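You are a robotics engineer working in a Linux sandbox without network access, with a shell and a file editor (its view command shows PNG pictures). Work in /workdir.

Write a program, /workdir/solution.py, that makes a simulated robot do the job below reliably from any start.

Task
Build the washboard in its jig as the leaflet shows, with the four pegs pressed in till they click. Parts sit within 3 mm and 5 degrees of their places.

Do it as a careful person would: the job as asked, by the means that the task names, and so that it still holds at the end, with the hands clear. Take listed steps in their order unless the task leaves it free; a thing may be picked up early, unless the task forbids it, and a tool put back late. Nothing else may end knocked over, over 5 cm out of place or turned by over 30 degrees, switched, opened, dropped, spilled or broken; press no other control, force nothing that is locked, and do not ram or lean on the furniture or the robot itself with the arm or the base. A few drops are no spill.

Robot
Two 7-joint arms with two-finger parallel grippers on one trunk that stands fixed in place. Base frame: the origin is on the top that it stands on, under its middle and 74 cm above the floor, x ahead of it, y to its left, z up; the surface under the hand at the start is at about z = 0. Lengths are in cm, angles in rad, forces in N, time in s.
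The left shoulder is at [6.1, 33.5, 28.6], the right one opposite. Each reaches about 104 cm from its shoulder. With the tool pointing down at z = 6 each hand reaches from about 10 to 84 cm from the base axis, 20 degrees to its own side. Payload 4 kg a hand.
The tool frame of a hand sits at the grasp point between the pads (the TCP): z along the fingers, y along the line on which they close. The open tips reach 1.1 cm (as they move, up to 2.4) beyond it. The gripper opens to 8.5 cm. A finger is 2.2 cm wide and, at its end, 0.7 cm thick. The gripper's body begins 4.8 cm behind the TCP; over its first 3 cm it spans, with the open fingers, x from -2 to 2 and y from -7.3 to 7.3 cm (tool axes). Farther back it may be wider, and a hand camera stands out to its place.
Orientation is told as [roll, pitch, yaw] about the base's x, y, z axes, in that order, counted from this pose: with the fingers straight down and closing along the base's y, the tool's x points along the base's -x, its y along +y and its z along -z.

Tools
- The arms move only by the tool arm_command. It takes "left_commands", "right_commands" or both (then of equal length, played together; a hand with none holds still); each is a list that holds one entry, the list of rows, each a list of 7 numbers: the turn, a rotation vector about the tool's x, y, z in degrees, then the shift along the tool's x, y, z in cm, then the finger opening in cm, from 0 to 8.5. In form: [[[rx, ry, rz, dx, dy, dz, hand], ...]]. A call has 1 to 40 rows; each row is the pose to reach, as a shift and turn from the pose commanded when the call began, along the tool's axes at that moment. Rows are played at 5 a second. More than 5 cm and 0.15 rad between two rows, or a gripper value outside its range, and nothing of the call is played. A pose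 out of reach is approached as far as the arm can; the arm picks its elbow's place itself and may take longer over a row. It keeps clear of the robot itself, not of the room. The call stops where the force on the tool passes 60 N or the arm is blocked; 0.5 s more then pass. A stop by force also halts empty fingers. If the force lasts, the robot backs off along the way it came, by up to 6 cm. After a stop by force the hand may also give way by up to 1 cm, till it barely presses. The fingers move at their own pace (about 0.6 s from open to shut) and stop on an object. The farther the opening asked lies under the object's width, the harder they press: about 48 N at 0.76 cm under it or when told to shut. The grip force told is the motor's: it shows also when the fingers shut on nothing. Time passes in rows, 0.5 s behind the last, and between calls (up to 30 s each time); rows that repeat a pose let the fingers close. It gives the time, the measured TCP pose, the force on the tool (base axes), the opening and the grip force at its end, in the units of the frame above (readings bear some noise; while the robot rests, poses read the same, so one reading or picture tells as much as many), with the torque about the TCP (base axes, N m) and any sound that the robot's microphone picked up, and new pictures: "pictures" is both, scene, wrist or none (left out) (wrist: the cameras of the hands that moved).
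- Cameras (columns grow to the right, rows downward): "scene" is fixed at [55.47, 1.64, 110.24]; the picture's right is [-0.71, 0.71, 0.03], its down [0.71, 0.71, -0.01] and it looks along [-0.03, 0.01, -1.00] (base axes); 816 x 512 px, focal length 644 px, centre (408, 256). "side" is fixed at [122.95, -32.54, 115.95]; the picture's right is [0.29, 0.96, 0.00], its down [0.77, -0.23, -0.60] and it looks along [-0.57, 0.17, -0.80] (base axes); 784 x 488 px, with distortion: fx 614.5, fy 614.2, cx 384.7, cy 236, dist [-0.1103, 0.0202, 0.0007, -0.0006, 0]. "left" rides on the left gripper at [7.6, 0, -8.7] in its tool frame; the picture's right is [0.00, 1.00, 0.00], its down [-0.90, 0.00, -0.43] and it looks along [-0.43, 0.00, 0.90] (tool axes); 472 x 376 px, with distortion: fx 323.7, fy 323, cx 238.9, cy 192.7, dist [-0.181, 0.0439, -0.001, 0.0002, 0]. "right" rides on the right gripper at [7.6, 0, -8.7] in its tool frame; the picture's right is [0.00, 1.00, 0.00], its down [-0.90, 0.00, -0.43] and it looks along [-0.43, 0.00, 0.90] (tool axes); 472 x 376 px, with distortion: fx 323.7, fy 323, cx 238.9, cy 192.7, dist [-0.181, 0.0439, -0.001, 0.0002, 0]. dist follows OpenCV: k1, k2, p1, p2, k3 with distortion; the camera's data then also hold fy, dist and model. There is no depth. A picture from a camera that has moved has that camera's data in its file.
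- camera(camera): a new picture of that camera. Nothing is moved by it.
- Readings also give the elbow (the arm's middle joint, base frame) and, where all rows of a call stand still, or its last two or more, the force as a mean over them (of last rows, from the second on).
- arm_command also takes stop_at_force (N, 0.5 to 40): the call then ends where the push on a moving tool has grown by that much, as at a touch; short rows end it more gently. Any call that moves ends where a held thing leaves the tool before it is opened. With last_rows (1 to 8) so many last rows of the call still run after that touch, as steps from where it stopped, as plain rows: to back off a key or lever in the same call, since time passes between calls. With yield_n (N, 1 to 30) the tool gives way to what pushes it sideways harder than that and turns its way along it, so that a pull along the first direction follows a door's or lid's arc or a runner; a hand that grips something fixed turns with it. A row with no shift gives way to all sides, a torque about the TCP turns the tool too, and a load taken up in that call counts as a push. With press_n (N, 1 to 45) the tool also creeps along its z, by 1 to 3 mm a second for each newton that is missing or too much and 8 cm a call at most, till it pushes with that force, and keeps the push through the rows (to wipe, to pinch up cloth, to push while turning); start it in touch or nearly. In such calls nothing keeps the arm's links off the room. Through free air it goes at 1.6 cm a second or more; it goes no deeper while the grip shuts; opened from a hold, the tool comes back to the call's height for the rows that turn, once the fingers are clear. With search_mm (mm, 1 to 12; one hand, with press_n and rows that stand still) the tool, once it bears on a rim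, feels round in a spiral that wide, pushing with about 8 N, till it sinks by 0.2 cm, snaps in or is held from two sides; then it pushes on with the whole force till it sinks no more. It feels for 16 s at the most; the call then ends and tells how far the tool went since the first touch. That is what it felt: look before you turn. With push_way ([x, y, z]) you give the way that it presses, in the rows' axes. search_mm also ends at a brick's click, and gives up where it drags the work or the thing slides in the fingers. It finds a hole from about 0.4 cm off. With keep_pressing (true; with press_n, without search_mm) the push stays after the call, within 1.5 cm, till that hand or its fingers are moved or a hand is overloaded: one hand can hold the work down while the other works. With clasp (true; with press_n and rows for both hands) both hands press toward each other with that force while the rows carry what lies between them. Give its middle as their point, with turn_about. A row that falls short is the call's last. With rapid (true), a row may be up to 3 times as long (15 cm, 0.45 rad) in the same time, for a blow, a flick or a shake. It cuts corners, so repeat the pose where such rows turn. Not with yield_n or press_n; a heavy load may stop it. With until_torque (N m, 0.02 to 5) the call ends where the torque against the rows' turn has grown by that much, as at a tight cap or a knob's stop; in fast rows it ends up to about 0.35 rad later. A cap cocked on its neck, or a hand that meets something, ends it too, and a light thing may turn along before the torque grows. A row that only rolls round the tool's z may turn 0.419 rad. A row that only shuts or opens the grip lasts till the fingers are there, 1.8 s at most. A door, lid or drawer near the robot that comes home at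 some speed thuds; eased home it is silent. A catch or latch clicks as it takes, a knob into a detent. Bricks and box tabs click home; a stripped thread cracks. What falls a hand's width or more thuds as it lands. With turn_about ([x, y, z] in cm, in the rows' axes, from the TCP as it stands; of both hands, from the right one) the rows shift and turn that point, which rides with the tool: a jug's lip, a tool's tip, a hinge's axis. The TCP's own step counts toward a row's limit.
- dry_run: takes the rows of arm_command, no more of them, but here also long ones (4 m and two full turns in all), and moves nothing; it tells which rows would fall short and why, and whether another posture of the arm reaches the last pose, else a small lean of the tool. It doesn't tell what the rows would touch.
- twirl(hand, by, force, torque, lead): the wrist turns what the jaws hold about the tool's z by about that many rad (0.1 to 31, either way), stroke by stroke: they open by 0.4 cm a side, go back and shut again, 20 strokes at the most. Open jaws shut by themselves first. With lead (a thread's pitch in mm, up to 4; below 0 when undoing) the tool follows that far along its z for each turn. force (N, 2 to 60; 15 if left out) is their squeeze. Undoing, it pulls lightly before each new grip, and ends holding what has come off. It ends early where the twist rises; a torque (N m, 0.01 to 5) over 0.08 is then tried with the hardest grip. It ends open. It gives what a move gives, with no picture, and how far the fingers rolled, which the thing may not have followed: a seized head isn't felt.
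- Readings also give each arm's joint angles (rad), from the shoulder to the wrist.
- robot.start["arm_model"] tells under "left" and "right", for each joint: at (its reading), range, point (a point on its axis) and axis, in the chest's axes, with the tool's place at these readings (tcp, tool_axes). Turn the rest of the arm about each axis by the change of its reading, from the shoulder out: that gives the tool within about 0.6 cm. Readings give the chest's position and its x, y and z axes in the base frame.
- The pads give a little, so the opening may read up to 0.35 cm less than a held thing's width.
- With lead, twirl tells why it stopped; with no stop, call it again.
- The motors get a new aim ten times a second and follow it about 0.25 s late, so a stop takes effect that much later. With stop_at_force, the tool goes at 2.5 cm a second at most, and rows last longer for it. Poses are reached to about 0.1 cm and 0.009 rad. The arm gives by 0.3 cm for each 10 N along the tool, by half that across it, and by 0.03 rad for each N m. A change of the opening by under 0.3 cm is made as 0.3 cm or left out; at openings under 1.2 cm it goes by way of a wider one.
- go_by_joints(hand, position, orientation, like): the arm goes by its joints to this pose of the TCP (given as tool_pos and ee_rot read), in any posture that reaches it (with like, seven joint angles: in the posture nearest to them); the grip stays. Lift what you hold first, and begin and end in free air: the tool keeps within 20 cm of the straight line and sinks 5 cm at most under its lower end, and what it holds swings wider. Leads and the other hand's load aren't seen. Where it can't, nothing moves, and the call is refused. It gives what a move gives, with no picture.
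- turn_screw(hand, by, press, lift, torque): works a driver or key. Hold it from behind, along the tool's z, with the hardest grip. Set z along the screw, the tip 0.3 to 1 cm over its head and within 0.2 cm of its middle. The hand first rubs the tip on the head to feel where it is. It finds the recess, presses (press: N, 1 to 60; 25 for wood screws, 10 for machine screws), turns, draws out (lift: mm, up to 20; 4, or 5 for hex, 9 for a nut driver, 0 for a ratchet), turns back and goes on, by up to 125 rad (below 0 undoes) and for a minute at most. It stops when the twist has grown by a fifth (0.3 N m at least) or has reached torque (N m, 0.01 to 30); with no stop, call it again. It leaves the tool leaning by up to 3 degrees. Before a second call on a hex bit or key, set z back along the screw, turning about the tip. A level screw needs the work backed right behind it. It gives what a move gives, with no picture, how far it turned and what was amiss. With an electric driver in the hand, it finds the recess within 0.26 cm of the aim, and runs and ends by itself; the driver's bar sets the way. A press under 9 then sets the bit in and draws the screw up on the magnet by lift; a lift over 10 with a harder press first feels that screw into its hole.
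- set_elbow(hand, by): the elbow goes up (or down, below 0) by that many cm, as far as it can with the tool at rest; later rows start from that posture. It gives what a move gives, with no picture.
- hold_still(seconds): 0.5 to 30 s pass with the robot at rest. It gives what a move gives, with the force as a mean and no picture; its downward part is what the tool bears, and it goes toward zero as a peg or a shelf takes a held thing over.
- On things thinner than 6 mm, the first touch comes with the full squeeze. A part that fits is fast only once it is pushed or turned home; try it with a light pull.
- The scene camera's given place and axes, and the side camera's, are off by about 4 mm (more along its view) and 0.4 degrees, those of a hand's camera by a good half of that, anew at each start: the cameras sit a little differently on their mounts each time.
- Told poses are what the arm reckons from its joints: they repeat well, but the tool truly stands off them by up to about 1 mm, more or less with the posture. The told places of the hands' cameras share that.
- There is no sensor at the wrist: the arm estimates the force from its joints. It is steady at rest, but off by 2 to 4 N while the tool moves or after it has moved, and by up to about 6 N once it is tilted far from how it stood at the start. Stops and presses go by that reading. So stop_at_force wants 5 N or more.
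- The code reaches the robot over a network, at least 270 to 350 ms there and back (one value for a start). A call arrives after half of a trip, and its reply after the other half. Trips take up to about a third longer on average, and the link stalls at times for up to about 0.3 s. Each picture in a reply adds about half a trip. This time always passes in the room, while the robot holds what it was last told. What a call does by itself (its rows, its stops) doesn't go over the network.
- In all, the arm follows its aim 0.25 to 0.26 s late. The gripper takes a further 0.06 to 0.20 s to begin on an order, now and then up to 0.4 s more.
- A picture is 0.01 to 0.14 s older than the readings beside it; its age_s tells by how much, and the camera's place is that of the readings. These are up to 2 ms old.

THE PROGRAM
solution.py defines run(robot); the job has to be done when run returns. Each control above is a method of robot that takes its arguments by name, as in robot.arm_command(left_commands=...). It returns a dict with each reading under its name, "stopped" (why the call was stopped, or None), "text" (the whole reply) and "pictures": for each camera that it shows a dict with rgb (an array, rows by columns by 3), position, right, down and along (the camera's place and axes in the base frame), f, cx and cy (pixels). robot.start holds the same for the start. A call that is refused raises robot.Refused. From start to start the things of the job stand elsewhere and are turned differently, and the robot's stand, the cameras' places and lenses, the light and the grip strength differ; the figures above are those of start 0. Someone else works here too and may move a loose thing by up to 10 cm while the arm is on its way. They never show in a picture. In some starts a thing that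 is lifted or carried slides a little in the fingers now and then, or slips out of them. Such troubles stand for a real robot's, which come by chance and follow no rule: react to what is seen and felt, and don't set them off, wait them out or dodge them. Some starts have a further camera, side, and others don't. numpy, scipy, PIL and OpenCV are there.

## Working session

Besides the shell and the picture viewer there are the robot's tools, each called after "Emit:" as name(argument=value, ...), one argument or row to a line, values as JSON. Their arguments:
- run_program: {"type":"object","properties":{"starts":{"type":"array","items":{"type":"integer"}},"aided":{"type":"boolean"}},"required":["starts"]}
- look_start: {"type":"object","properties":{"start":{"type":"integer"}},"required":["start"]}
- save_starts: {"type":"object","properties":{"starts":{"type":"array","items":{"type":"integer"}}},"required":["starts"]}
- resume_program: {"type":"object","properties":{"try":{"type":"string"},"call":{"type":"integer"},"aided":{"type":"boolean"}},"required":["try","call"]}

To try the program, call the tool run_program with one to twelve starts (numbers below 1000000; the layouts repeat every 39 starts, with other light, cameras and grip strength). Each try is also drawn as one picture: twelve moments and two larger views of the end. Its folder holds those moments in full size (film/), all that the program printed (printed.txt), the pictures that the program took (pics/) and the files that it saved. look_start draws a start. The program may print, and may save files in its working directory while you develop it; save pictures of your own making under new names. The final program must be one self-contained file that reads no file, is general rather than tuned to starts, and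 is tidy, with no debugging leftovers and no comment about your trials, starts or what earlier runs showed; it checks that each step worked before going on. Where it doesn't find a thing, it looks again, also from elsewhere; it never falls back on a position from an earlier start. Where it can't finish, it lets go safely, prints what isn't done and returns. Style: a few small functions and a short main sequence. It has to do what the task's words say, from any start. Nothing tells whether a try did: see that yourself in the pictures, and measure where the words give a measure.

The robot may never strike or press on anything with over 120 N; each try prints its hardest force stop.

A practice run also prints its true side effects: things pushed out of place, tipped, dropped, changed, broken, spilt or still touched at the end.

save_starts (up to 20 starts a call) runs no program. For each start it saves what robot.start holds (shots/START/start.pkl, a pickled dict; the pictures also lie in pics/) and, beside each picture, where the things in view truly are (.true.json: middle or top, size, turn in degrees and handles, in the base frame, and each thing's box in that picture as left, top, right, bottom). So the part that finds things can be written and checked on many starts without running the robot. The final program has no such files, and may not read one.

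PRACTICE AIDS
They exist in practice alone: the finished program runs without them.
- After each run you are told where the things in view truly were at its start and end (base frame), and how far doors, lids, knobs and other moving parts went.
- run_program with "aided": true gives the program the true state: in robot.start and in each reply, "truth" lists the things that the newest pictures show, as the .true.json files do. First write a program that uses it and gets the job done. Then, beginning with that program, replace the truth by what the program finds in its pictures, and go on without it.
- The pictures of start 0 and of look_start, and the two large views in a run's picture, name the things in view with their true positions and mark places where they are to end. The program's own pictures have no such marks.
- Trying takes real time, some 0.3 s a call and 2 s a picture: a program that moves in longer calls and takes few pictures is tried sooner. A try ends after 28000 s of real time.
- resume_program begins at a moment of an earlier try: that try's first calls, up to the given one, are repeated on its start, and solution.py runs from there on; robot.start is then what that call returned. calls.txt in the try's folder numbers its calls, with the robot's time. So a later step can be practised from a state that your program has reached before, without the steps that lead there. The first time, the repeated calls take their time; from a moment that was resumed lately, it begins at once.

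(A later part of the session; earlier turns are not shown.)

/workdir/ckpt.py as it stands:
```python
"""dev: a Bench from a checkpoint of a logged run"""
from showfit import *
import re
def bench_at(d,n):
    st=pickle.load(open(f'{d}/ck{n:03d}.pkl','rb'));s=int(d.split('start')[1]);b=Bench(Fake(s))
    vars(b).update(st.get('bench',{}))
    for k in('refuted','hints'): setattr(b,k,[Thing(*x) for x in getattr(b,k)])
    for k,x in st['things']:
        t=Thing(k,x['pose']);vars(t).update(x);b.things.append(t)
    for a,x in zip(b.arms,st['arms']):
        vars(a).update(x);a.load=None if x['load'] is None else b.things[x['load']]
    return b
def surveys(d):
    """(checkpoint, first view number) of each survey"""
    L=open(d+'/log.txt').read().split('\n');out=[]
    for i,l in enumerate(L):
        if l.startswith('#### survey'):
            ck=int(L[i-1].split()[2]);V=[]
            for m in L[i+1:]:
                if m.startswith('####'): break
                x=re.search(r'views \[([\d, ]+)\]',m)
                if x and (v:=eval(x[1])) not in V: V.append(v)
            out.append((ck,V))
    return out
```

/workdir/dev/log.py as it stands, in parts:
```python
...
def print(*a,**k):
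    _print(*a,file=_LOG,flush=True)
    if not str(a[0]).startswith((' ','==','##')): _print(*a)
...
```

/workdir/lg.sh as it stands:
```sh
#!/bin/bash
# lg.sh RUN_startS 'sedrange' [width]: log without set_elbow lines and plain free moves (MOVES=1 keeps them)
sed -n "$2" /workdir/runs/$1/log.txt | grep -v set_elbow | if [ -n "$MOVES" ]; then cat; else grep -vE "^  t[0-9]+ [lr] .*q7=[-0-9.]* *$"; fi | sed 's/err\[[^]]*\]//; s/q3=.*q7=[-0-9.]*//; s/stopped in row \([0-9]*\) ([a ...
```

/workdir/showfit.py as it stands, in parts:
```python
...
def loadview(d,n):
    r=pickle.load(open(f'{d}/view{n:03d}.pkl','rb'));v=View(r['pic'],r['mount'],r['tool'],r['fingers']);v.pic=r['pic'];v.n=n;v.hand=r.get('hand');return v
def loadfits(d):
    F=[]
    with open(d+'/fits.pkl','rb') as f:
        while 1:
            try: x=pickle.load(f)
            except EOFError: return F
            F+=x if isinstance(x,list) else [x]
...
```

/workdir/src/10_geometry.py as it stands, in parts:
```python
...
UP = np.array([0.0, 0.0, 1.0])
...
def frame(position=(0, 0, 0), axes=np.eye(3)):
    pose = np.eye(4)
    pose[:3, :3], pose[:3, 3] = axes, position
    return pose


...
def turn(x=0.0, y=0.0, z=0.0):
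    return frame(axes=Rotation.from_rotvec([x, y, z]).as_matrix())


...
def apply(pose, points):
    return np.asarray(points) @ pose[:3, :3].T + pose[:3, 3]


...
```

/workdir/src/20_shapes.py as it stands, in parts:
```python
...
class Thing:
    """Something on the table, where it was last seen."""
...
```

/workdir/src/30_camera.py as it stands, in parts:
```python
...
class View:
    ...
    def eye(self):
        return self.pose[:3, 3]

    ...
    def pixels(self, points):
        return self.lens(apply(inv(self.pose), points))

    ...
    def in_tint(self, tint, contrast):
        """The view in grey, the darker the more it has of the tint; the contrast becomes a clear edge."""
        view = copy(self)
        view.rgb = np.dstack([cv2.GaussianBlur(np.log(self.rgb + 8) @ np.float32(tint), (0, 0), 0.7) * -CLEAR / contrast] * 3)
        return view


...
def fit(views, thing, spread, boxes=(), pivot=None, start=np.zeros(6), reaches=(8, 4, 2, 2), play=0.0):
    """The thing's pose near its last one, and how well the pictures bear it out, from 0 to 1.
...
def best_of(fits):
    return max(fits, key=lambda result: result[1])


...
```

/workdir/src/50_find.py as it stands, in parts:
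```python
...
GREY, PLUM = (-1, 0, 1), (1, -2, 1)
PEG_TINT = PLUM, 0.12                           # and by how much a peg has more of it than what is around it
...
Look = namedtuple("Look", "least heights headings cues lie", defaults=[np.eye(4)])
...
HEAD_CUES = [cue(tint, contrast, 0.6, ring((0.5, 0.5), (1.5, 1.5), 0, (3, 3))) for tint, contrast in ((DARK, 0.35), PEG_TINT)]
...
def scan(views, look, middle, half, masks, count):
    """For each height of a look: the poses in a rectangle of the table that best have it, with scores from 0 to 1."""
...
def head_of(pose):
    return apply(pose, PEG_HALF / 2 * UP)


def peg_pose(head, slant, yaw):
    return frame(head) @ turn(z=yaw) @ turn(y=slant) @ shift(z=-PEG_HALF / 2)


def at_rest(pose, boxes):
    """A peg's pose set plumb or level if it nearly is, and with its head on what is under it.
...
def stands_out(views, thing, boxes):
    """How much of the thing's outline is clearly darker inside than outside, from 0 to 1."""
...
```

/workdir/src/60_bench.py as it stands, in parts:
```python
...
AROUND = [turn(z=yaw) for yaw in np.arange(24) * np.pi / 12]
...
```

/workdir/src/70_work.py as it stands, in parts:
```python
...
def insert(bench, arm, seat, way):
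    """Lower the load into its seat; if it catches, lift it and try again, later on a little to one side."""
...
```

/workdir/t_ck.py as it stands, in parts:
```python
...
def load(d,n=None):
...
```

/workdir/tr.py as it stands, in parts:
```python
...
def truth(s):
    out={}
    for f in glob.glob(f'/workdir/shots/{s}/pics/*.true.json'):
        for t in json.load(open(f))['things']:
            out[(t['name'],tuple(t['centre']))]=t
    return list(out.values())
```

View /workdir/v/a.png

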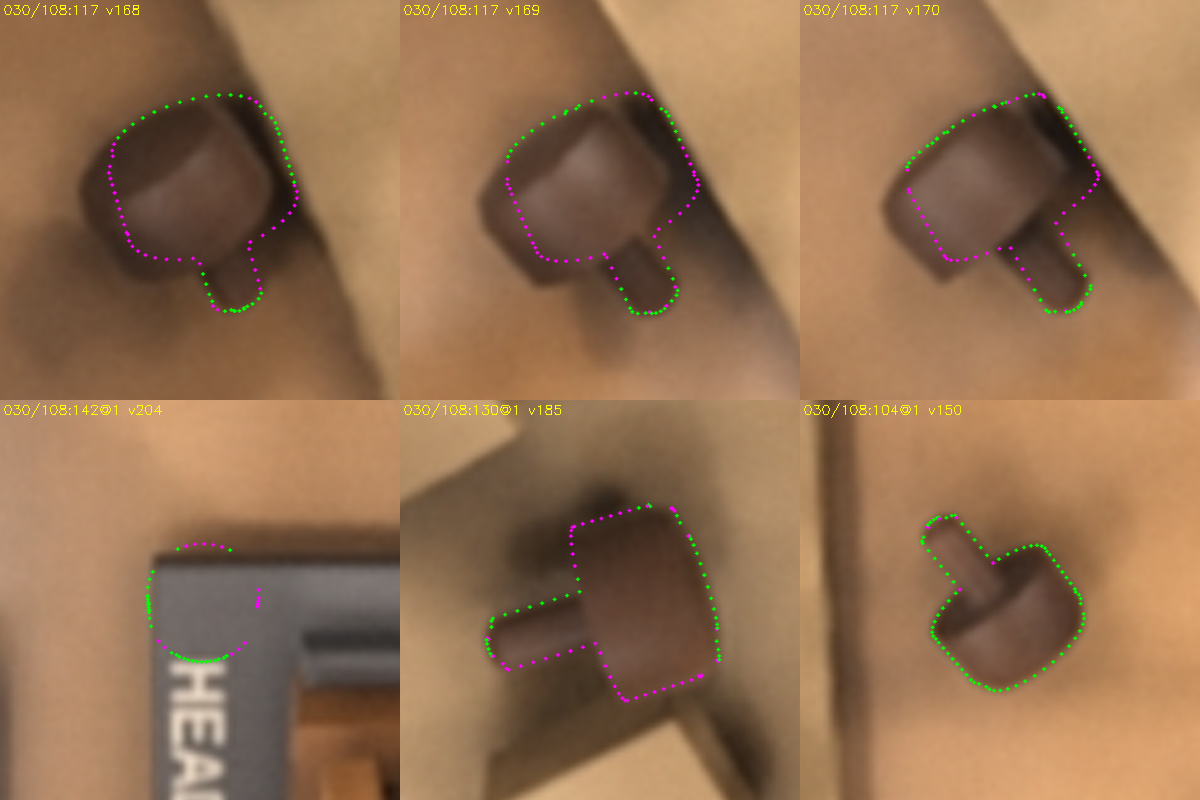

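View /workdir/v/b.png

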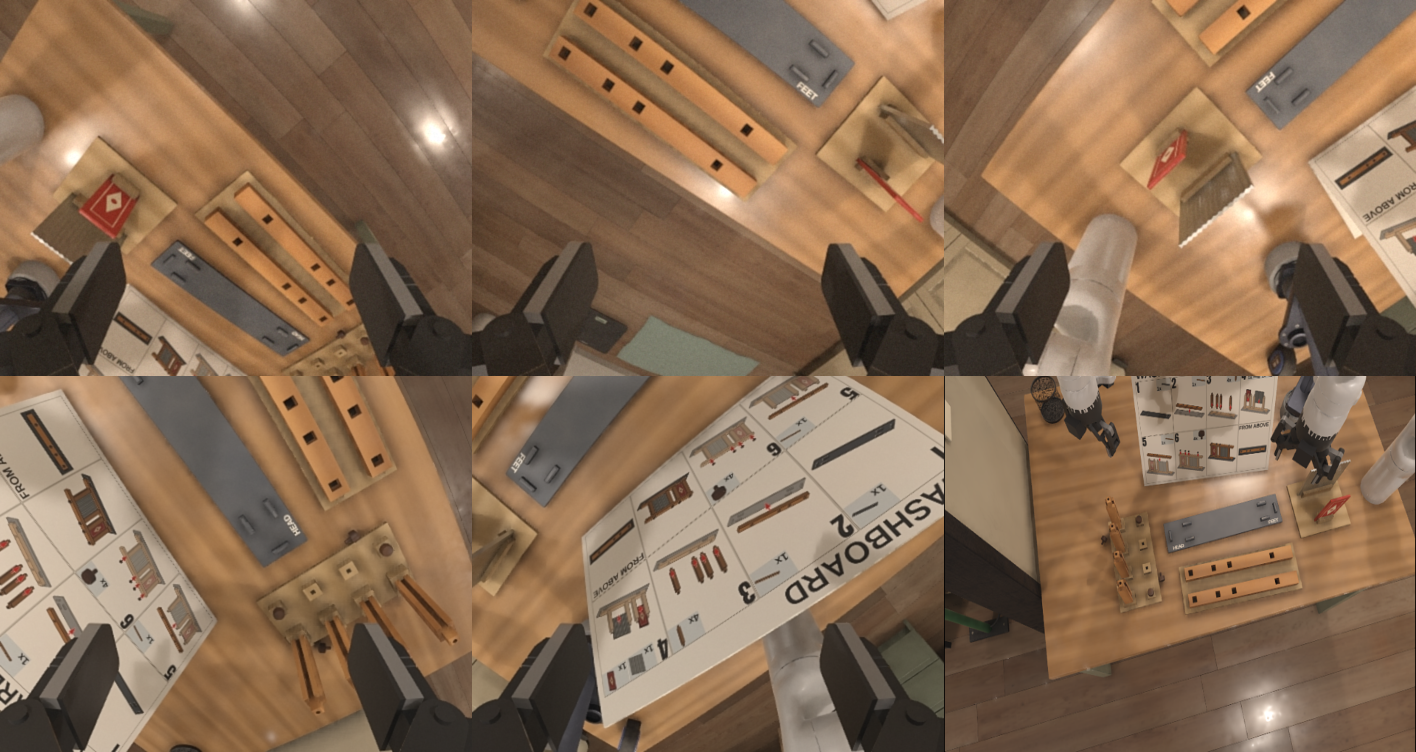

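```bash
cd /workdir && cat src/30_camera.py; cat t_pegnear.py; cat t_pegset.py
```

```text
# ---------------------------------------------------------------- pictures

CLEAR = 9.0                                        # the step in brightness of an edge that is not in doubt


class View:
    """A picture, the camera that took it, and the boxes of the fingers in it."""

    def __init__(self, picture, mount=np.eye(4), tool=None, fingers=()):
        self.rgb = cv2.GaussianBlur(picture["rgb"].astype(np.float32), (0, 0), 0.6)
        axes = np.array([picture["right"], picture["down"], picture["along"]]).T
        self.told = frame(picture["position"], Rotation.from_matrix(axes).as_matrix())
        self.pose = self.told @ mount
        self.focal = np.array([picture["f"], picture.get("fy", picture["f"])])
        self.centre = np.array([picture["cx"], picture["cy"]])
        self.distortion = np.array(picture.get("dist", np.zeros(5)), float)
        self.tool, self.fingers = tool, list(fingers)

    @property
    def eye(self):
        return self.pose[:3, 3]

    def lens(self, points):
        """The pixels of points that are given in the camera's frame."""
        depth = np.maximum(points[..., 2], norm(points[..., :2], axis=-1) / 3 + 0.01)
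        x, y = points[..., 0] / depth, points[..., 1] / depth
        k1, k2, p1, p2, k3 = self.distortion
        r = np.minimum(x * x + y * y, 2)
        gain = 1 + r * (k1 + r * (k2 + r * k3))
        bent = [x * gain + 2 * p1 * x * y + p2 * (r + 2 * x * x), y * gain + p1 * (r + 2 * y * y) + 2 * p2 * x * y]
        return np.stack(bent, axis=-1) * self.focal + self.centre

    def pixels(self, points):
        return self.lens(apply(inv(self.pose), points))

    def rays(self, pixels):
        lens = np.array([[self.focal[0], 0, self.centre[0]], [0, self.focal[1], self.centre[1]], [0, 0, 1]])
        flat = cv2.undistortPoints(np.reshape(pixels, (-1, 1, 2)).astype(float), lens, self.distortion)[:, 0]
        return np.c_[flat, np.ones(len(flat))] @ self.pose[:3, :3].T

    def on_plane(self, pixels, z):
        rays = self.rays(pixels)
        return self.eye + rays * (z - self.eye[2]) / rays[:, 2:]

    def shows(self, points, boxes=()):
        """Which points lie in the picture and behind neither a finger nor one of the boxes."""
        pixels = self.pixels(points)
        inside = ((pixels > 3) & (pixels < np.array(self.rgb.shape[1::-1]) - 4)).all(1)
        inside[inside] = ~hidden(self.eye, points[inside], [*self.fingers, *boxes])
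        return inside

    def tinted(self, tint, boxes):
        """A weighted sum of the log colours, less its wider mean; NaN on the picture's rim, the fingers and the boxes."""
        clear = np.pad(np.ones(np.subtract(self.rgb.shape[:2], 2), np.float32), 1)
        for one in [*self.fingers, *boxes]:
            cv2.fillConvexPoly(clear, cv2.convexHull(self.pixels(box_points([one], 4)).astype(np.int32)), 0)
        tinted = np.log(self.rgb + 8) @ np.float32(tint)
        mean = cv2.blur(tinted * clear, (151, 151)) / (cv2.blur(clear, (151, 151)) + 1e-6)
        return np.where(clear > 0, tinted - mean, np.nan)

    def in_tint(self, tint, contrast):
        """The view in grey, the darker the more it has of the tint; the contrast becomes a clear edge."""
        view = copy(self)
        view.rgb = np.dstack([cv2.GaussianBlur(np.log(self.rgb + 8) @ np.float32(tint), (0, 0), 0.7) * -CLEAR / contrast] * 3)
        return view


def sample(image, pixels):
    """The image at pixels, which come as an array of rows by columns by 2."""
    pixels = pixels.astype(np.float32)
    return cv2.remap(image, pixels[..., 0], pixels[..., 1], cv2.INTER_CUBIC, borderMode=cv2.BORDER_REPLICATE)


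def drawn_edges(view, edges, pose):
    """For edges at a pose in the camera's frame: their pixels, directions and normals, and the sign of the darker side."""
    pixels = view.lens(apply(pose, edges[:, 0]))
    along, darker = (view.lens(apply(pose, edges[:, 0] + 0.01 * edges[:, k])) - pixels for k in (1, 2))
    along /= norm(along, axis=1, keepdims=True) + 1e-12
    normals = along[:, ::-1] * [1, -1]
    return pixels, along, normals, np.sign(np.sum(darker * normals, axis=1, keepdims=True))


def nearest_edges(view, edges, pose, reach):
    """For edges at a pose in the camera's frame: the nearby edges of the picture, their normals and weights."""
    pixels, along, normals, darker = drawn_edges(view, edges, pose)
    offsets = np.arange(-reach - 1.5, reach + 1.6, 0.5)
    across = pixels[:, None] + offsets[:, None] * normals[:, None]
    colours = np.mean([sample(view.rgb, across + k * along[:, None]) for k in (-1.5, 0, 1.5)], axis=0)
    change = colours[:, 2:] - colours[:, :-2]
    grey = change.mean(2)
    strength = np.sqrt(grey ** 2 + 3 * change.var(2))
    strength[darker * grey > 0] = 0
    before, here, after, offsets = strength[:, :-2], strength[:, 1:-1], strength[:, 2:], offsets[2:-2]
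    score = np.sqrt(here) * ((here > before) & (here >= after)) * np.exp(-0.5 * (offsets / reach) ** 2)
    best = np.arange(len(edges)), score.argmax(1)
    found = score[best] > 0
    bend = np.minimum(before[best] - 2 * here[best] + after[best], -1e-6)
    offset = offsets[best[1]] + found * 0.25 * (before[best] - after[best]) / bend
    return pixels + offset[:, None] * normals, normals, found * np.clip((here[best] - 1.5) / 8, 0, 1)


def align(sightings, poses_for, spread, start=None, reaches=(8, 4, 2, 2)):
    """Find the numbers that lay edges on those of the pictures.

    sightings are pairs of a view and edges; poses_for(numbers) gives the pose of each in its
    camera's frame; spread is how far from 0 each number is likely to be. Returns the numbers and,
    for each, the share of the edge points that tell of it and lie on an edge of the picture.
    """
    spread = np.array(spread, float)
    numbers = np.zeros(len(spread)) if start is None else np.array(start, float)
    for reach in reaches:
        found = [nearest_edges(view, edges, pose, reach) for (view, edges), pose in zip(sightings, poses_for(numbers))]
        pixels, normals, weights = (np.concatenate(part) for part in zip(*found))

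        def misses(guess):
            drawn = [view.lens(apply(pose, edges[:, 0])) for (view, edges), pose in zip(sightings, poses_for(guess))]
            return np.sum((np.concatenate(drawn) - pixels) * normals, axis=1)

        miss = misses(numbers)
        slopes = np.array([misses(numbers + 1e-3 * nudge) - miss for nudge in np.diag(spread)]).T / 1e-3
        step = np.zeros(len(spread))
        for scale in np.geomspace(reach / 2, max(0.35, reach / 8), 8):
            weighted = slopes.T * 4 * weights / (1 + ((miss + slopes @ step) / scale) ** 2) ** 2
            step = -np.linalg.solve(weighted @ slopes + np.eye(len(step)), weighted @ miss + numbers / spread)
        numbers = numbers + step * spread
    agrees = (np.abs(miss + slopes @ step) < 0.8) * np.minimum(1, 3 * weights)
    return numbers, agrees @ slopes ** 2 / (np.sum(slopes ** 2, axis=0) + 1e-9)


def sighting(view, thing, pose, boxes):
    """The view and those edges of the thing that it shows, if the thing is at this pose."""
    edges = thing.shape.seen_from(apply(inv(pose), view.eye))
    own = [] if thing.kind == "peg" else placed(pose, thing.shape.boxes)
    return view, edges[view.shows(apply(pose, edges[:, 0]), [*boxes, *own])]


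def fit(views, thing, spread, boxes=(), pivot=None, start=np.zeros(6), reaches=(8, 4, 2, 2), play=0.0):
    """The thing's pose near its last one, and how well the pictures bear it out, from 0 to 1.

    spread is how far it may have shifted along and turned about the axes of pivot, or its own;
    play is how far each camera may be from its place.
    """
    pivot = thing.pose if pivot is None else pivot
    rest, cameras = inv(pivot) @ thing.pose, [inv(view.pose) @ pivot for view in views]
    plays = np.full(2 * len(views) if play else 0, play)
    numbers = np.r_[start, 0 * plays]
    for stage in (reaches[:1], reaches[1:]):
        sightings = [sighting(view, thing, pivot @ twist(numbers[:6]) @ rest, boxes) for view in views]
        used = [k for k, (_, edges) in enumerate(sightings) if len(edges) >= 12]
        if not used:
            return thing.pose, 0.0

        def poses_for(guess):
            moved = twist(guess[:6]) @ rest
            return [shift(*guess[6 + 2 * k:8 + 2 * k]) @ cameras[k] @ moved for k in used]

        numbers, support = align([sightings[k] for k in used], poses_for, np.r_[spread, plays], numbers, stage)
    return pivot @ twist(numbers[:6]) @ rest, support[:3][np.array(spread[:3]) >= 0.5 * max(spread[:3])].min()


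def best_of(fits):
    return max(fits, key=lambda result: result[1])


def refit(views, thing, spread, boxes, pivot=None, starts=()):
    """Like fit, but it looks farther off only if the pictures do not clearly show the thing near its last pose."""
    fits = [fit(views, thing, np.divide(spread, 3), boxes, pivot, reaches=(2.5, 2, 2))]
    if fits[0][1] < 0.65:
        fits += [fit(views, thing, spread, boxes, pivot, np.array(start, float)) for start in (np.zeros(6), *starts)]
    pose, support = best_of(fits)
    return (pose, support) if support > fits[0][1] + 0.1 else fits[0]


def calibrate(arm, views, things):
    """Find how the hand's camera sits, from its own finger pads and from things that several views show."""
    def poses(numbers):
        return [thing.pose @ twist(six) for thing, six in zip(things, numbers[6:].reshape(-1, 6))]

    def in_cameras(numbers):
        mount, moved = twist(numbers[:6]), poses(numbers)
        return [inv(arm.camera @ mount), *(inv(view.told @ mount) @ moved[k] for view, k in pairs)]

    pads = View(arm.robot.start["pictures"][arm.hand]), PADS.edges
    boxes = [one for thing in things for one in thing.boxes()]
    spread = np.concatenate([[0.25] * 3, [0.005] * 3, *(thing.spread for thing in things)])
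    numbers = np.r_[untwist(arm.mount), np.zeros(6 * len(things))]
    pairs = list(product(views, range(len(things))))
    for reaches in ((5, 3), (2, 2)) if things else ((16, 12, 8, 4, 2, 2),):
        seen = {(view, k): sighting(view, things[k], poses(numbers)[k], boxes) for view, k in pairs}
        pairs = [pair for pair in pairs if len(seen[pair][1]) >= 12]
        numbers, _ = align([pads, *(seen[pair] for pair in pairs)], in_cameras, spread, numbers, reaches)
        arm.mount = twist(numbers[:6])
        for view in views:
            view.pose = view.told @ arm.mount


"""close peg measurement on the logged looks. usage: t_pegnear.py VARIANT [cases]"""
from ckpt import *
import copy
from multiprocessing import Pool
S=pickle.load(open('v/pegset.pkl','rb'))
def plummy(view,gain,tint):
    v=copy.copy(view);t=cv2.GaussianBlur(np.log(view.rgb+8)@np.float32(tint),(0,0),0.7);v.rgb=np.dstack([-gain*t]*3);return v
def stands_out(views,maps,pose,boxes):
    sc=[]
    for view,m in zip(views,maps):
        e=SHAPES['peg'].seen_from(apply(inv(pose),view.eye));P=apply(pose,e[:,0]);vis=view.shows(P,boxes)
        inward=e[:,2]-e[:,1]*np.sum(e[:,1]*e[:,2],1,keepdims=True)
        px=view.pixels(P);al=view.pixels(apply(pose,e[:,0]+.01*e[:,1]))-px;n=al[:,::-1]*[1,-1];n/=norm(n,axis=1,keepdims=True)
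        n*=np.sign(np.sum(n*(view.pixels(apply(pose,e[:,0]+.01*e[:,2]))-px),1))[:,None]
        a,b=sample(m,px[None]+np.array([2.5,-2.5])[:,None,None]*n[None])
        sc.append(np.where(vis,np.clip((a-b)/.12,-1,1),0.3))
    return np.concatenate(sc).mean()
def new(views,near,boxes,tint=(1,-2,1),gain=70,fine=True):
    slants = [(0, 0), (np.pi, 0), *((np.pi / 2, k * np.pi / 6) for k in range(12)), *((2.2, k * np.pi / 4) for k in range(8))]
    pl=[plummy(v,gain,tint) for v in views];maps=[cv2.GaussianBlur(np.log(v.rgb+8)@np.float32(PLUM),(0,0),0.7) for v in views]
    def fit_from(V,pose,spread,pivot=None,reaches=(8,5,3,2,2)): return fit(V,Thing('peg',pose),spread,boxes,pivot,reaches=reaches,play=.05)[0]
    def one(head,way):
        p=at_rest(fit_from(pl,peg_pose(head,*way),(0.4,0.4,0.4,0.2,0.2,0.001)),boxes)
        p=fit_from(pl,p,(0.4,0.4,0.001,0.001,0.001,0.1),frame(head_of(p)),(4,2,2))
        return p,stands_out(views,maps,p,boxes)
    look=Look(0,np.maximum(near[2]+np.array([-1,0,1]),0.6),1,HEAD_CUES)
    R=[one(spot[:3,3],way) for spot,_ in scan(views,look,near,(2.5,2.5),[],1) for way in slants]
    best=best_of(R)
    if fine:
        p=at_rest(fit_from(views,best[0],(.1,.1,.1,.05,.05,.001),None,(2.5,2,2)),boxes)
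        best=fit_from(views,p,(.1,.1,.001,.001,.001,.05),frame(head_of(p)),(2,2)),best[1]
    return best
VAR=dict(src=lambda *a:peg_at(*a),m=new,mix=lambda *a:new(*a,tint=(.8,-2,1),gain=50),mix2=lambda *a:new(*a,tint=(.6,-2,1),gain=40),coarse=lambda *a:new(*a,fine=False))
def job(i):
    s=S[i];V=[loadview(s['d'],n) for n in s['views']];t=time.time();p,sup=VAR[sys.argv[1]](V,s['near'],s['boxes']);return i,p,sup,time.time()-t
if __name__=='__main__':
    I=[int(a) for a in sys.argv[2:]] or range(len(S))
    with Pool(2) as P: R=P.map(job,I,1)
    pickle.dump(R,open('v/pegnear_%s.pkl'%sys.argv[1],'wb'));print('time %.1f'%np.mean([r[3] for r in R]))
    for i,p,sup,_ in R:
        s=S[i];o=s['old'][0];dp=distance(o,p);da=np.degrees(np.arccos(np.clip(o[:3,2]@p[:3,2],-1,1)))
        if dp>.12 or da>6 or sup<.55 or len(I)<40: print(i,'true',s['true'],'new',p[:3,3],p[:3,2],'%.2f'%sup,'| old %.2f moved %.2f %.0f deg'%(s['old'][1],dp,da))
"""collect all close peg looks of logged runs -> v/pegset.pkl"""
from ckpt import *
S=[]
for d in sorted(glob.glob('runs/02[68]_start*')+glob.glob('runs/029_start*')+glob.glob('runs/03*_start*')):
    if not os.path.exists(d+'/fits.pkl'): continue
    F=loadfits(d);s=int(d.split('start')[1]);T=[np.array(t['centre']) for t in truth(s%39) if t['name']=='peg']
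    L=open(d+'/log.txt').read().split('\n');down=None
    for l in L:
        m=re.search(r'SETDOWN peg \[([-\d. ]+)\|',l)
        if m: down=np.array(m[1].split(),float)
        if l.startswith('####') : down=None
        m=re.search(r'fit#(\d+) pegAT|fit#(\d+) peg AT',l)
        if m:
            k=int(m[1] or m[2]);f=F[k-1];near=f['prior'][:3,3];t=min(T,key=lambda t:norm((t-near)[:2]))
            S.append(dict(d=d,k=k,views=f['views'],near=near,boxes=f['boxes'],old=(f['pose'],f['sup']),true=t if norm((t-near)[:2])<2.3 else None,down=down))
pickle.dump(S,open('v/pegset.pkl','wb'));print(len(S),sum(s['true'] is not None for s in S),sum(s['down'] is not None for s in S))
for i,s in enumerate(S):
    if s['true'] is not None and (norm(s['old'][0][:3,3]-s['true'])>.25 or s['old'][1]<.7) or s['true'] is None and s['down'] is None: print(i,s['d'][5:],s['k'],s['near'],s['true'],s['old'][0][:3,3],'%.2f'%s['old'][1])
```

```bash
cd /workdir && cat > /tmp/t.py <<'E'
import sys;sys.path.insert(0,'/workdir')
from ckpt import *
ims=[]
for d,k in (('runs/030_start108',117),('runs/030_start108',130)):
    f=loadfits(d)[k-1]
    for n in f['views']:
        v=loadview(d,n);p=v.in_tint(*PEG_TINT);c=v.pixels(f['pose'][:3,3][None])[0].astype(int)
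        g=p.rgb[c[1]-40:c[1]+40,c[0]-40:c[0]+40];g=(g-np.median(g))*5+160
        ims.append(cv2.resize(np.clip(g,0,255).astype('u1'),None,fx=4,fy=4,interpolation=cv2.INTER_CUBIC))
cv2.imwrite('v/a.png',np.vstack([np.hstack(ims[:3]),np.hstack(ims[3:])]))
d='runs/030_start108';f=loadfits(d)[116];V=[loadview(d,n) for n in f['views']];boxes=f['boxes'];near=f['prior'][:3,3]
plum=[v.in_tint(*PEG_TINT) for v in V]
look = Look(0, np.maximum(near[2] + np.array([-1, 0, 1]), 0.6), 1, HEAD_CUES)
print([(s[:3,3],x) for s,x in scan(V, look, near, (2.5, 2.5), [], 1)])
for yaw in range(-30,40,15):
  for dy in (0,.2):
    p=peg_pose(np.array([50.1+.35,-20.2+dy,.95]),np.pi/2,np.radians(yaw))
    p=fit(plum,Thing('peg',p),(.4,.4,.001,.001,.001,.15),boxes,frame(head_of(p)),reaches=(3,2,2),play=.05)
    print(yaw,p[0][:3,3],p[0][:3,2],'%.2f'%p[1],'%.2f'%stands_out(plum,Thing('peg',p[0]),boxes))
print([t for t in truth(108%39) if t['name']=='peg'][1])
E
OMP_NUM_THREADS=1 python3 /tmp/t.py
```

```text
[(array([ 50.25, -20.28,   0.7 ]), np.float32(0.7656219)), (array([ 50.58, -20.61,   1.7 ]), np.float32(0.8345719)), (array([ 50.58, -20.95,   2.7 ]), np.float32(0.7182127))]
-30 [ 49.97 -19.92   0.95] [ 0.87 -0.5  -0.  ] 0.01 0.21
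-30 [ 49.88 -19.64   0.95] [ 0.87 -0.49 -0.  ] 0.01 0.14
-15 [ 49.88 -20.1    0.95] [ 0.97 -0.24 -0.  ] 0.01 0.23
-15 [ 49.87 -20.07   0.95] [ 0.97 -0.24 -0.  ] 0.02 0.21
0 [ 49.98 -20.27   0.95] [1.   0.03 0.  ] 0.05 0.50
0 [ 49.98 -20.27   0.95] [1.   0.04 0.  ] 0.05 0.50
15 [ 50.03 -20.34   0.95] [ 0.98  0.18 -0.  ] 0.05 0.48
15 [ 49.99 -20.21   0.95] [0.96 0.29 0.  ] 0.03 0.42
30 [ 49.87 -20.52   0.95] [ 0.88  0.48 -0.  ] 0.02 0.20
30 [ 50.05 -20.31   0.95] [ 0.87  0.49 -0.  ] 0.01 0.26
{'name': 'peg', 'centre': [50.1, -20.2, 1.0], 'size': [1.9, 1.9, 2.4], 'yaw': 8.0, 'tilt': 90, 'foot_top_z': [0.0, 1.9], 'box': [46, 73, 65, 95]}
```

View /workdir/v/a.png

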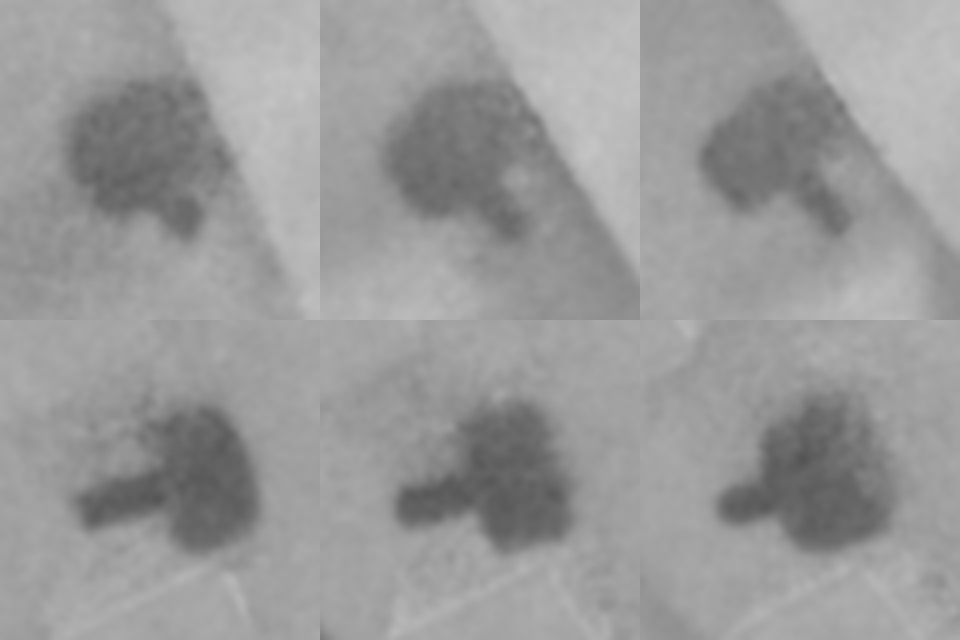

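```bash
cd /workdir && sed -i 's/^for i,s in enumerate(S):/for i,s in enumerate(S[:0]):/' t_pegset.py && OMP_NUM_THREADS=1 python3 t_pegset.py && cat > t_pegnear2.py <<'E'
"""variants of peg_at against the truth. usage: t_pegnear2.py VARIANT"""
from ckpt import *
from multiprocessing import Pool
S=pickle.load(open('v/pegset.pkl','rb'))
def make(gain=1,local=0,wrgb=.3):
  def peg_at(views, near, boxes):
    def resting(pictures, pose, freedom, reaches):
        spread = freedom * np.array([0.4, 0.4, 0.4, 0.2, 0.2, 0.001])
        pose = at_rest(fit(pictures, Thing("peg", pose), spread, boxes, reaches=reaches, play=0.05)[0], boxes)
        spread = freedom * np.array([0.4, 0.4, 0.001, 0.001, 0.001, 0.15])
        return fit(pictures, Thing("peg", pose), spread, boxes, frame(head_of(pose)), reaches=reaches[-3:], play=0.05)
    def rated(pose):
        pose, support = resting(views, pose, 0.3, (2.5, 2, 2))
        return pose, (1-wrgb) * stands_out(plum, Thing("peg", pose), boxes) + wrgb * support
    plum = [view.in_tint(*PEG_TINT) for view in views]
    hard = [view.in_tint(PLUM,0.12/gain) for view in views]
    slants = [(0, 0), (np.pi, 0), *((np.pi / 2, k * np.pi / 6) for k in range(12)), *((2.2, k * np.pi / 4) for k in range(8))]
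    look = Look(0, np.maximum(near[2] + np.array([-1, 0, 1]), 0.6), 1, HEAD_CUES)
    best=best_of([rated(resting(hard, peg_pose(spot[:3, 3], *way), 1, (8, 5, 3, 2, 2))[0]) for spot, _ in scan(views, look, near, (2.5, 2.5), [], 1) for way in slants])
    for _ in range(local):
        start=best[0];about=frame(apply(start,-.8*UP))
        ch=[*(frame(.2*w[:3,0]) for w in AROUND[::4]),*(about@turn(z=a)@inv(about) for a in (-.2,.2))]
        best=best_of([best,*(rated(c@start) for c in ch)])
        if best[0] is start: break
    return best
  return peg_at
VAR=dict(src=make(),local=make(local=3),g2=make(2),g2local=make(2,3),g3=make(3))
def job(i):
    s=S[i];V=[loadview(s['d'],n) for n in s['views']];t=time.time();p,sup=VAR[sys.argv[1]](V,s['near'],s['boxes']) if V else (np.eye(4),0);return i,p,sup,time.time()-t
if __name__=='__main__':
    I=[i for i,s in enumerate(S) if s['down'] is None and (s['old'][1]<.8 or i%8==0)]
    with Pool(2) as P: R=P.map(job,I,1)
    pickle.dump(R,open('v/pegnear2_%s.pkl'%sys.argv[1],'wb'));print(len(I),'time %.1f'%np.mean([r[3] for r in R]))
E
python3 - <<'E'
import pickle
S=pickle.load(open('/workdir/v/pegset.pkl','rb'));print(len([i for i,s in enumerate(S) if s['down'] is None and (s['old'][1]<.8 or i%8==0)]))
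E
(export OMP_NUM_THREADS=1; for v in src g2 local g2local; do python3 t_pegnear2.py $v; done > v/pn2.txt 2>&1 &) ; sleep 5; n=$(grep -n "does not go into" runs/030_start107/log.txt | head -1 | cut -d: -f1); grep -n "PICK\|^the\|####\|FOUND" runs/030_start107/log.txt | sed -n '20,75p' | cut -c1-150
```

```text
256 163 61
96
130:    PICK rail right slant 0 w3.6 [61.19 -32.93 9.40 | 0.1 -0.1 134.7] [61.19 -32.94 14.53 | lean 0.1 0.0 yaw 134.7]
161:#### put_in rail
165:    PICK rail right slant 0 w3.6 [70.32 -23.94 9.40 | -0.0 0.0 134.7] [70.32 -23.94 14.53 | lean -0.0 0.0 yaw 134.7]
202:#### put_in rail
211:    PICK rail right slant 14 w3.6 [74.86 -19.45 9.40 | 0.0 -0.1 134.5] [74.45 -19.04 14.46 | lean -10.1 -10.1 yaw 134.5]
242:#### put_in head board
246:    PICK head board right slant 0 w1.8 [23.60 22.51 7.29 | 0.8 2.3 132.3] [23.73 22.65 12.72 | lean -1.4 1.3 yaw 132.4]
499:the head board does not go into its place
591:the head board has turned in the hand
599:#### survey
640:  FOUND head board fallen [24.79 30.31 1.30 | 46.9 99.1 86.4] axis [ 0.83  0.56 -0.09] score/odds [(2.77, 2.77)]
644:#### put_in head board
649:    PICK head board left slant 60 w7.1 [24.73 30.25 1.06 | 52.7 98.4 89.8] [25.23 30.58 2.37 | lean -19.5 29.5 yaw -146.0]
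669:the fingers met something beside the head board
671:the right arm has no free way
687:#### survey
727:  FOUND head board fallen [58.16 -7.04 1.37 | 88.8 0.6 -2.6] axis [-0.02 -1.    0.02] score/odds [(2.78, 2.78)]
731:#### put_in head board
738:    PICK head board left slant 75 w7.1 [58.03 -7.25 1.18 | -0.3 127.9 125.0] [57.98 -8.78 3.09 | lean -16.3 -0.7 yaw 89.2]
798:#### put_in ribbed panel
801:    PICK ribbed panel right slant 0 w1.8 [17.70 17.06 7.34 | 0.2 -0.0 -48.3] [17.69 17.05 12.77 | lean 0.2 -0.1 yaw -48.3]
813:the ribbed panel did not come up with the hand
821:#### survey
860:#### put_in ribbed panel
864:    PICK ribbed panel right slant 0 w1.8 [17.58 17.41 7.32 | 0.1 0.1 -48.1] [17.58 17.40 12.76 | lean 0.1 0.0 yaw 131.9]
908:#### put_in leg
916:    PICK leg left slant 0 w4.4 [59.04 6.66 1.71 | -12.6 4.7 -51.5] [59.31 6.91 3.32 | lean -9.0 9.4 yaw -51.7]
965:#### survey
1006:  FOUND peg fallen [56.44 -28.23 2.30 | 0.0 0.0 0.0] axis [0. 0. 1.] score/odds [(3.01, 3.01)]
1007:  FOUND peg fallen [70.10 -14.56 2.30 | 0.0 0.0 0.0] axis [0. 0. 1.] score/odds [(2.93, 2.93)]
1008:  FOUND peg fallen [59.10 -19.56 0.20 | 0.0 0.0 0.0] axis [0. 0. 1.] score/odds [(2.63, 2.63)]
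1009:  FOUND peg fallen [74.10 -13.56 0.20 | 0.0 0.0 0.0] axis [0. 0. 1.] score/odds [(2.27, 2.27)]
1013:#### start_peg peg
1018:    PICK peg right slant 0 w3.1 [56.39 -28.17 2.18 | 0.0 -0.0 140.0] [56.39 -28.17 4.68 | lean 0.0 -0.0 yaw 110.0]
1048:#### press peg
1058:#### start_peg peg
1064:    PICK peg right slant 0 w3.1 [70.06 -14.63 2.18 | 0.0 -0.0 17.4] [70.06 -14.63 4.68 | lean 0.0 -0.0 yaw -72.6]
1074:the peg slipped out of the hand
1084:#### survey
1121:  FOUND peg fallen [59.10 -19.56 0.20 | 0.0 0.0 0.0] axis [0. 0. 1.] score/odds [(2.71, 2.71)]
1122:  FOUND peg fallen [73.77 -13.56 1.10 | 0.0 0.0 0.0] axis [0. 0. 1.] score/odds [(2.36, 2.36)]
1123:  FOUND peg fallen [66.77 -10.90 0.20 | 0.0 0.0 0.0] axis [0. 0. 1.] score/odds [(1.97, 1.97)]
1127:#### start_peg peg
1132:    PICK peg right slant 90 w3.5 [59.34 -18.98 0.94 | 90.6 52.5 -90.6] [59.61 -19.13 2.88 | lean 14.9 26.0 yaw -29.8]
1159:    PICK peg right slant 75 w3.1 [51.28 4.82 1.72 | -100.5 42.1 100.5] [50.35 5.76 3.61 | lean -10.7 -10.5 yaw -45.5]
1186:#### press peg
1200:#### start_peg peg
1206:    PICK peg right slant 90 w3.5 [73.89 -13.13 0.94 | 58.1 75.7 -58.1] [74.11 -12.87 2.53 | lean 0.0 0.0 yaw 50.0]
1236:    PICK peg right slant 75 w3.1 [51.74 5.22 1.72 | -100.7 41.9 100.7] [50.81 6.16 3.61 | lean -10.6 -10.6 yaw 134.8]
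1267:#### press peg
1278:#### start_peg peg
1284:    PICK peg left slant 90 w3.1 [67.13 -10.49 0.94 | 90.9 52.3 -90.9] [66.27 -10.91 2.92 | lean -7.5 -13.0 yaw 59.8]
1324:#### press peg
1342:the washboard is built
```

```bash
cd /workdir && ./lg.sh 030_start107 '242,310p' 175
```

```text
#### put_in head board
 fit#51 head board BEST sup 0.60 -> [23.60 22.51 7.29 | 0.8 2.3 132.3] delta [-0.10 -0.03 0.01 | 0.1 0.0 0.3]
 PICK head board right slant 0 w1.8 [23.60 22.51 7.29 | 0.8 2.3 132.3] [23.73 22.65 12.72 | lean -1.4 1.3 yaw 132.4]
 fit#52 head board sup 0.80 -> [23.61 22.51 7.29 | 0.8 2.3 132.4] delta [0.01 -0.01 -0.00 | 0.0 0.0 0.1]
 t407 r n18 [23.76 22.68 12.77 | lean -1.4 1.2 yaw 132.4] F[0.0, -1.6, 1.7] gap 1.81/0 {sf10} 
 fit#53 head board INHAND sup 1.00 -> [23.65 22.53 7.30 | 1.5 2.5 132.4] delta [-0.03 -0.00 0.01 | 0.4 -0.2 0.1]
 t411 r n8 [23.75 22.69 16.75 | lean -1.3 1.2 yaw 132.4] F[0.2, -2.4, -0.2] gap 0.59/35 {sf30} 
 fit#54 head board INHAND sup 0.93 -> [23.69 22.60 11.35 | 1.4 1.9 132.4] delta [-0.02 0.00 0.03 | -0.2 -0.1 0.0]
 fit#55 rail sup 0.81 -> [52.52 -15.47 9.50 | -0.0 -0.0 134.7] delta [0.01 0.01 0.00 | 0.0 -0.0 -0.2]
 fit#56 rail sup 0.89 -> [47.44 -10.38 9.50 | -0.0 -0.0 134.8] delta [0.02 -0.01 0.00 | -0.0 0.0 -0.1]
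 fit#57 head board INHAND sup 0.87 -> [52.73 -9.84 27.37 | -0.1 -0.5 135.1] delta [-0.05 0.00 -0.01 | -0.1 0.1 -0.0]
 fit#58 head board INHAND sup 0.90 -> [50.03 -12.84 26.74 | -0.3 -0.4 135.2] delta [0.04 0.00 -0.09 | -0.1 0.1 0.1]
 settled miss [ 0. -0.01 -0.06 -0. -0.01 -0.03] feet [ 52.51 -15.47 18.09 47.44 -10.39 18.12]
 t438 r n29 [49.94 -12.86 27.30 | lean 0.1 0.1 yaw 134.8] F[-0.7, -2.2, 1.6] gap 0.59/34 {sf8} 
 fit#59 head board INHAND sup 0.99 -> [50.28 -13.16 21.60 | -3.5 1.8 135.4] delta [-0.16 0.05 -0.19 | 0.4 3.5 0.5]
 LOWER head board to 12.40 True heights [12.37 11.95]
 t449 r n42 [49.96 -12.81 15.41 | lean -0.2 -0.0 yaw 134.8] F[-3.1, -2.6, 12.2] gap 0.59/34 {sf18} 
 LOWER head board to 0.00 False heights [0.5 0.05]
 t455 r n24 [50.04 -12.79 15.39 | lean 0.0 0.0 yaw 134.9] F[-3.3, -2.0, 16.3] gap 0.59/34 {'press_n': 18 
 EASE head board False heights [0.47 0.04]
 settled miss [ 0.01 -0.02 -0.07 0. -0.02 -0.06] feet [ 52.52 -15.48 18.08 47.45 -10.4 18.09]
 t466 r n28 [50.05 -12.77 30.12 | lean 2.6 2.3 yaw 134.3] F[-1.1, -0.8, -0.1] gap 0.59/34 {sf8} TOUCH 8
 fit#60 head board INHAND sup 0.97 -> [50.22 -12.92 24.54 | -0.3 0.1 134.9] delta [-0.07 -0.00 0.10 | -0.0 0.6 0.1]
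 LOWER head board to 12.40 False heights [15.08 15.02]
 fit#61 rail sup 0.78 -> [52.49 -15.45 9.50 | -0.0 -0.0 132.9] delta [0.03 0.00 0.00 | -0.0 -0.0 -1.8]
 fit#62 rail sup 0.89 -> [47.40 -10.40 9.50 | -0.0 -0.0 137.0] delta [0.02 0.04 0.00 | -0.0 -0.0 2.3]
 fit#63 head board INHAND sup 0.87 -> [52.79 -9.99 27.36 | -0.4 -0.1 134.8] delta [-0.01 0.01 -0.01 | 0.1 0.2 -0.0]
 fit#64 head board INHAND sup 1.00 -> [50.06 -12.92 26.95 | -0.0 -0.3 135.4] delta [-0.03 0.00 0.03 | -0.0 0.1 -0.0]
 settled miss [ 0. 0.01 0. -0.01 0. -0.01] feet [ 52.49 -15.44 18.15 47.39 -10.39 18.14]
 t491 r n29 [49.92 -12.73 30.11 | lean 3.7 2.7 yaw 134.7] F[-1.0, -0.3, 1.2] gap 0.59/35 {sf8} TOUCH 7
 fit#65 head board INHAND sup 0.88 -> [50.09 -12.83 24.55 | 0.2 -0.8 135.4] delta [0.00 -0.00 0.00 | -0.1 -0.0 0.0]
 LOWER head board to 12.40 False heights [15.05 15.07]
 settled miss [-0.03 -0.01 0.02 -0.04 -0.02 -0. ] feet [ 52.39 -15.53 18.17 47.43 -10.34 18.15]
 t503 r n29 [49.88 -12.72 30.13 | lean 3.3 2.9 yaw 133.0] F[-1.8, -0.9, 1.8] gap 0.59/34 {sf8} TOUCH 7
 fit#66 head board INHAND sup 0.99 -> [49.96 -12.74 24.48 | 0.8 -0.5 133.8] delta [0.08 0.00 -0.06 | 0.0 -0.5 0.1]
```

```bash
cd /workdir && ./lg.sh 030_start107 '310,600p' 150 | grep "LOWER\|^the\| rail \|EASE" | awk '{printf "%s | ", $0} /LOWER|^the/{print ""}' | cut -c1-260; cat v/pn2.txt
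```

```text
 LOWER head board to 12.40 False heights [14.98 15.05] | 
 LOWER head board to 12.40 False heights [15.14 15.05] | 
 LOWER head board to 12.40 False heights [15.04 15.09] | 
 LOWER head board to 12.40 False heights [15.15 15.08] | 
 LOWER head board to 12.40 False heights [15.2 15.15] | 
 LOWER head board to 12.40 False heights [15.21 15.18] | 
 LOWER head board to 12.40 False heights [15.38 15.3 ] | 
 LOWER head board to 12.40 False heights [15.26 15.31] | 
 fit#74 rail sup 0.83 -> [52.49 -15.47 9.50 | -0.0 -0.0 133.0] delta [-0.02 0.02 0.00 | -0.0 0.0 0.1] |  fit#75 rail sup 0.87 -> [47.41 -10.39 9.50 | -0.0 -0.0 137.0] delta [-0.00 -0.02 0.00 | -0.0 -0.0 0.0] |  LOWER head board to 12.40 False heights [15.22 15
 LOWER head board to 12.40 False heights [15.42 15.32] | 
 LOWER head board to 12.40 False heights [15.34 15.39] | 
 LOWER head board to 12.40 False heights [15.3 15.37] | 
 LOWER head board to 12.40 False heights [15.02 14.3 ] | 
 LOWER head board to 12.40 False heights [14.58 14.58] | 
 LOWER head board to 12.40 False heights [14.98 14.59] | 
 LOWER head board to 12.40 False heights [14.95 14.85] | 
 LOWER head board to 12.40 False heights [14.89 14.9 ] | 
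 LOWER head board to 12.40 False heights [14.99 14.97] | 
 LOWER head board to 12.40 False heights [15.05 15.07] | 
 LOWER head board to 12.40 False heights [15.03 15.01] | 
 LOWER head board to 12.40 False heights [15.08 15.09] | 
the head board does not go into its place | 
 LOWER head board to 0.00 False heights [0.34] | 
 LOWER head board to 0.00 False heights [0.42] | 
 LOWER head board to 0.00 False heights [0.38] | 
 LOWER head board to 0.00 False heights [0.42] | 
 LOWER head board to 0.00 False heights [0.49] | 
 LOWER head board to 0.00 False heights [0.5] | 
 LOWER head board to 0.00 False heights [0.51] | 
 LOWER head board to 0.00 False heights [0.51] | 
 LOWER head board to 0.00 False heights [2.5] | 
the head board has turned in the hand | 
```

```bash
cd /workdir && for f in runs/02[689]_start*/log.txt runs/030*/log.txt; do echo -n "$(basename $(dirname $f)): "; grep "LOWER \(head\|ribbed\)\|EASE \(head\|ribbed\)" $f | sed 's/ *LOWER head board to 12.40 /h/; s/ *LOWER head board to 0.00 /H/; s/ *LOWER ribbed panel to 12.40 /p/; s/ *LOWER ribbed panel to 0.00 /P/; s/True heights.*/+/; s/False heights */-/; s/ *EASE [a-z]* [a-z]* /E/' | tr -d '\n' | cut -c1-150; echo; done
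```

```text
026_start39: h+H+p+P+

026_start40: h+H+p+P+

026_start44: h+H+p+P+

026_start46: h+H+p+P-[0.27 0.17]E-[0.28 0.14]p+P+

026_start47: h+H+p+P+

026_start50: h+H+p+P+

026_start51: h+H-[0.87 0.23]E-[0.86 0.21]h-[15.03 15.12]h-[14.87 14.98]h-[14.96 14.94]h-[15.03 14.99]h-[14.9  14.97]h-[14.91 14.92]h+H-[0.88 0.3 ]E-[0.85 0.28]h-[1

026_start56: 
026_start59: 
026_start70: 
028_start40: h+H+p+P+

028_start41: h+H+p+P+

028_start42: h+H+p+P+

028_start43: h+H+p+P+

028_start45: h+H+p+P+

028_start48: h+H+p+P+

028_start49: h+H+p+P+

028_start51: h+H+p+P+

028_start52: h+H+p+P+

028_start56: h+H+p+P+

028_start59: h+H+p+P+

028_start70: h+H+p+P+

029_start13: h+H+p+P+

029_start15: h+H+p+P+

029_start18: h+H+p+P+

029_start19: h+H+

029_start2: h+H+P+p+P+

029_start20: h+H+p+P+

029_start3: h+H+p+P+

029_start35: h+H+p+P+

029_start4: h+H+p+P+

029_start7: h+H+

029_start8: 
029_start9: h+H+

030_start100: h+H+p+P+

030_start101: h+H+p+P+

030_start102: h+H+p+P+

030_start103: h+H+p+P+

030_start104: h+H+p+P+

030_start105: h+H+p+P+

030_start106: h+H+p+P+

030_start107: h+H-[0.5  0.05]E-[0.47 0.04]h-[15.08 15.02]h-[15.05 15.07]h-[14.98 15.05]h-[15.14 15.05]h-[15.04 15.09]h-[15.15 15.08]h-[15.2  15.15]h-[15.21 15.18]h-

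030_start108: h+H+p+P+

030_start92: h+H+

030_start94: h+H+p+P+

030_start99: h+H+p+P+
```

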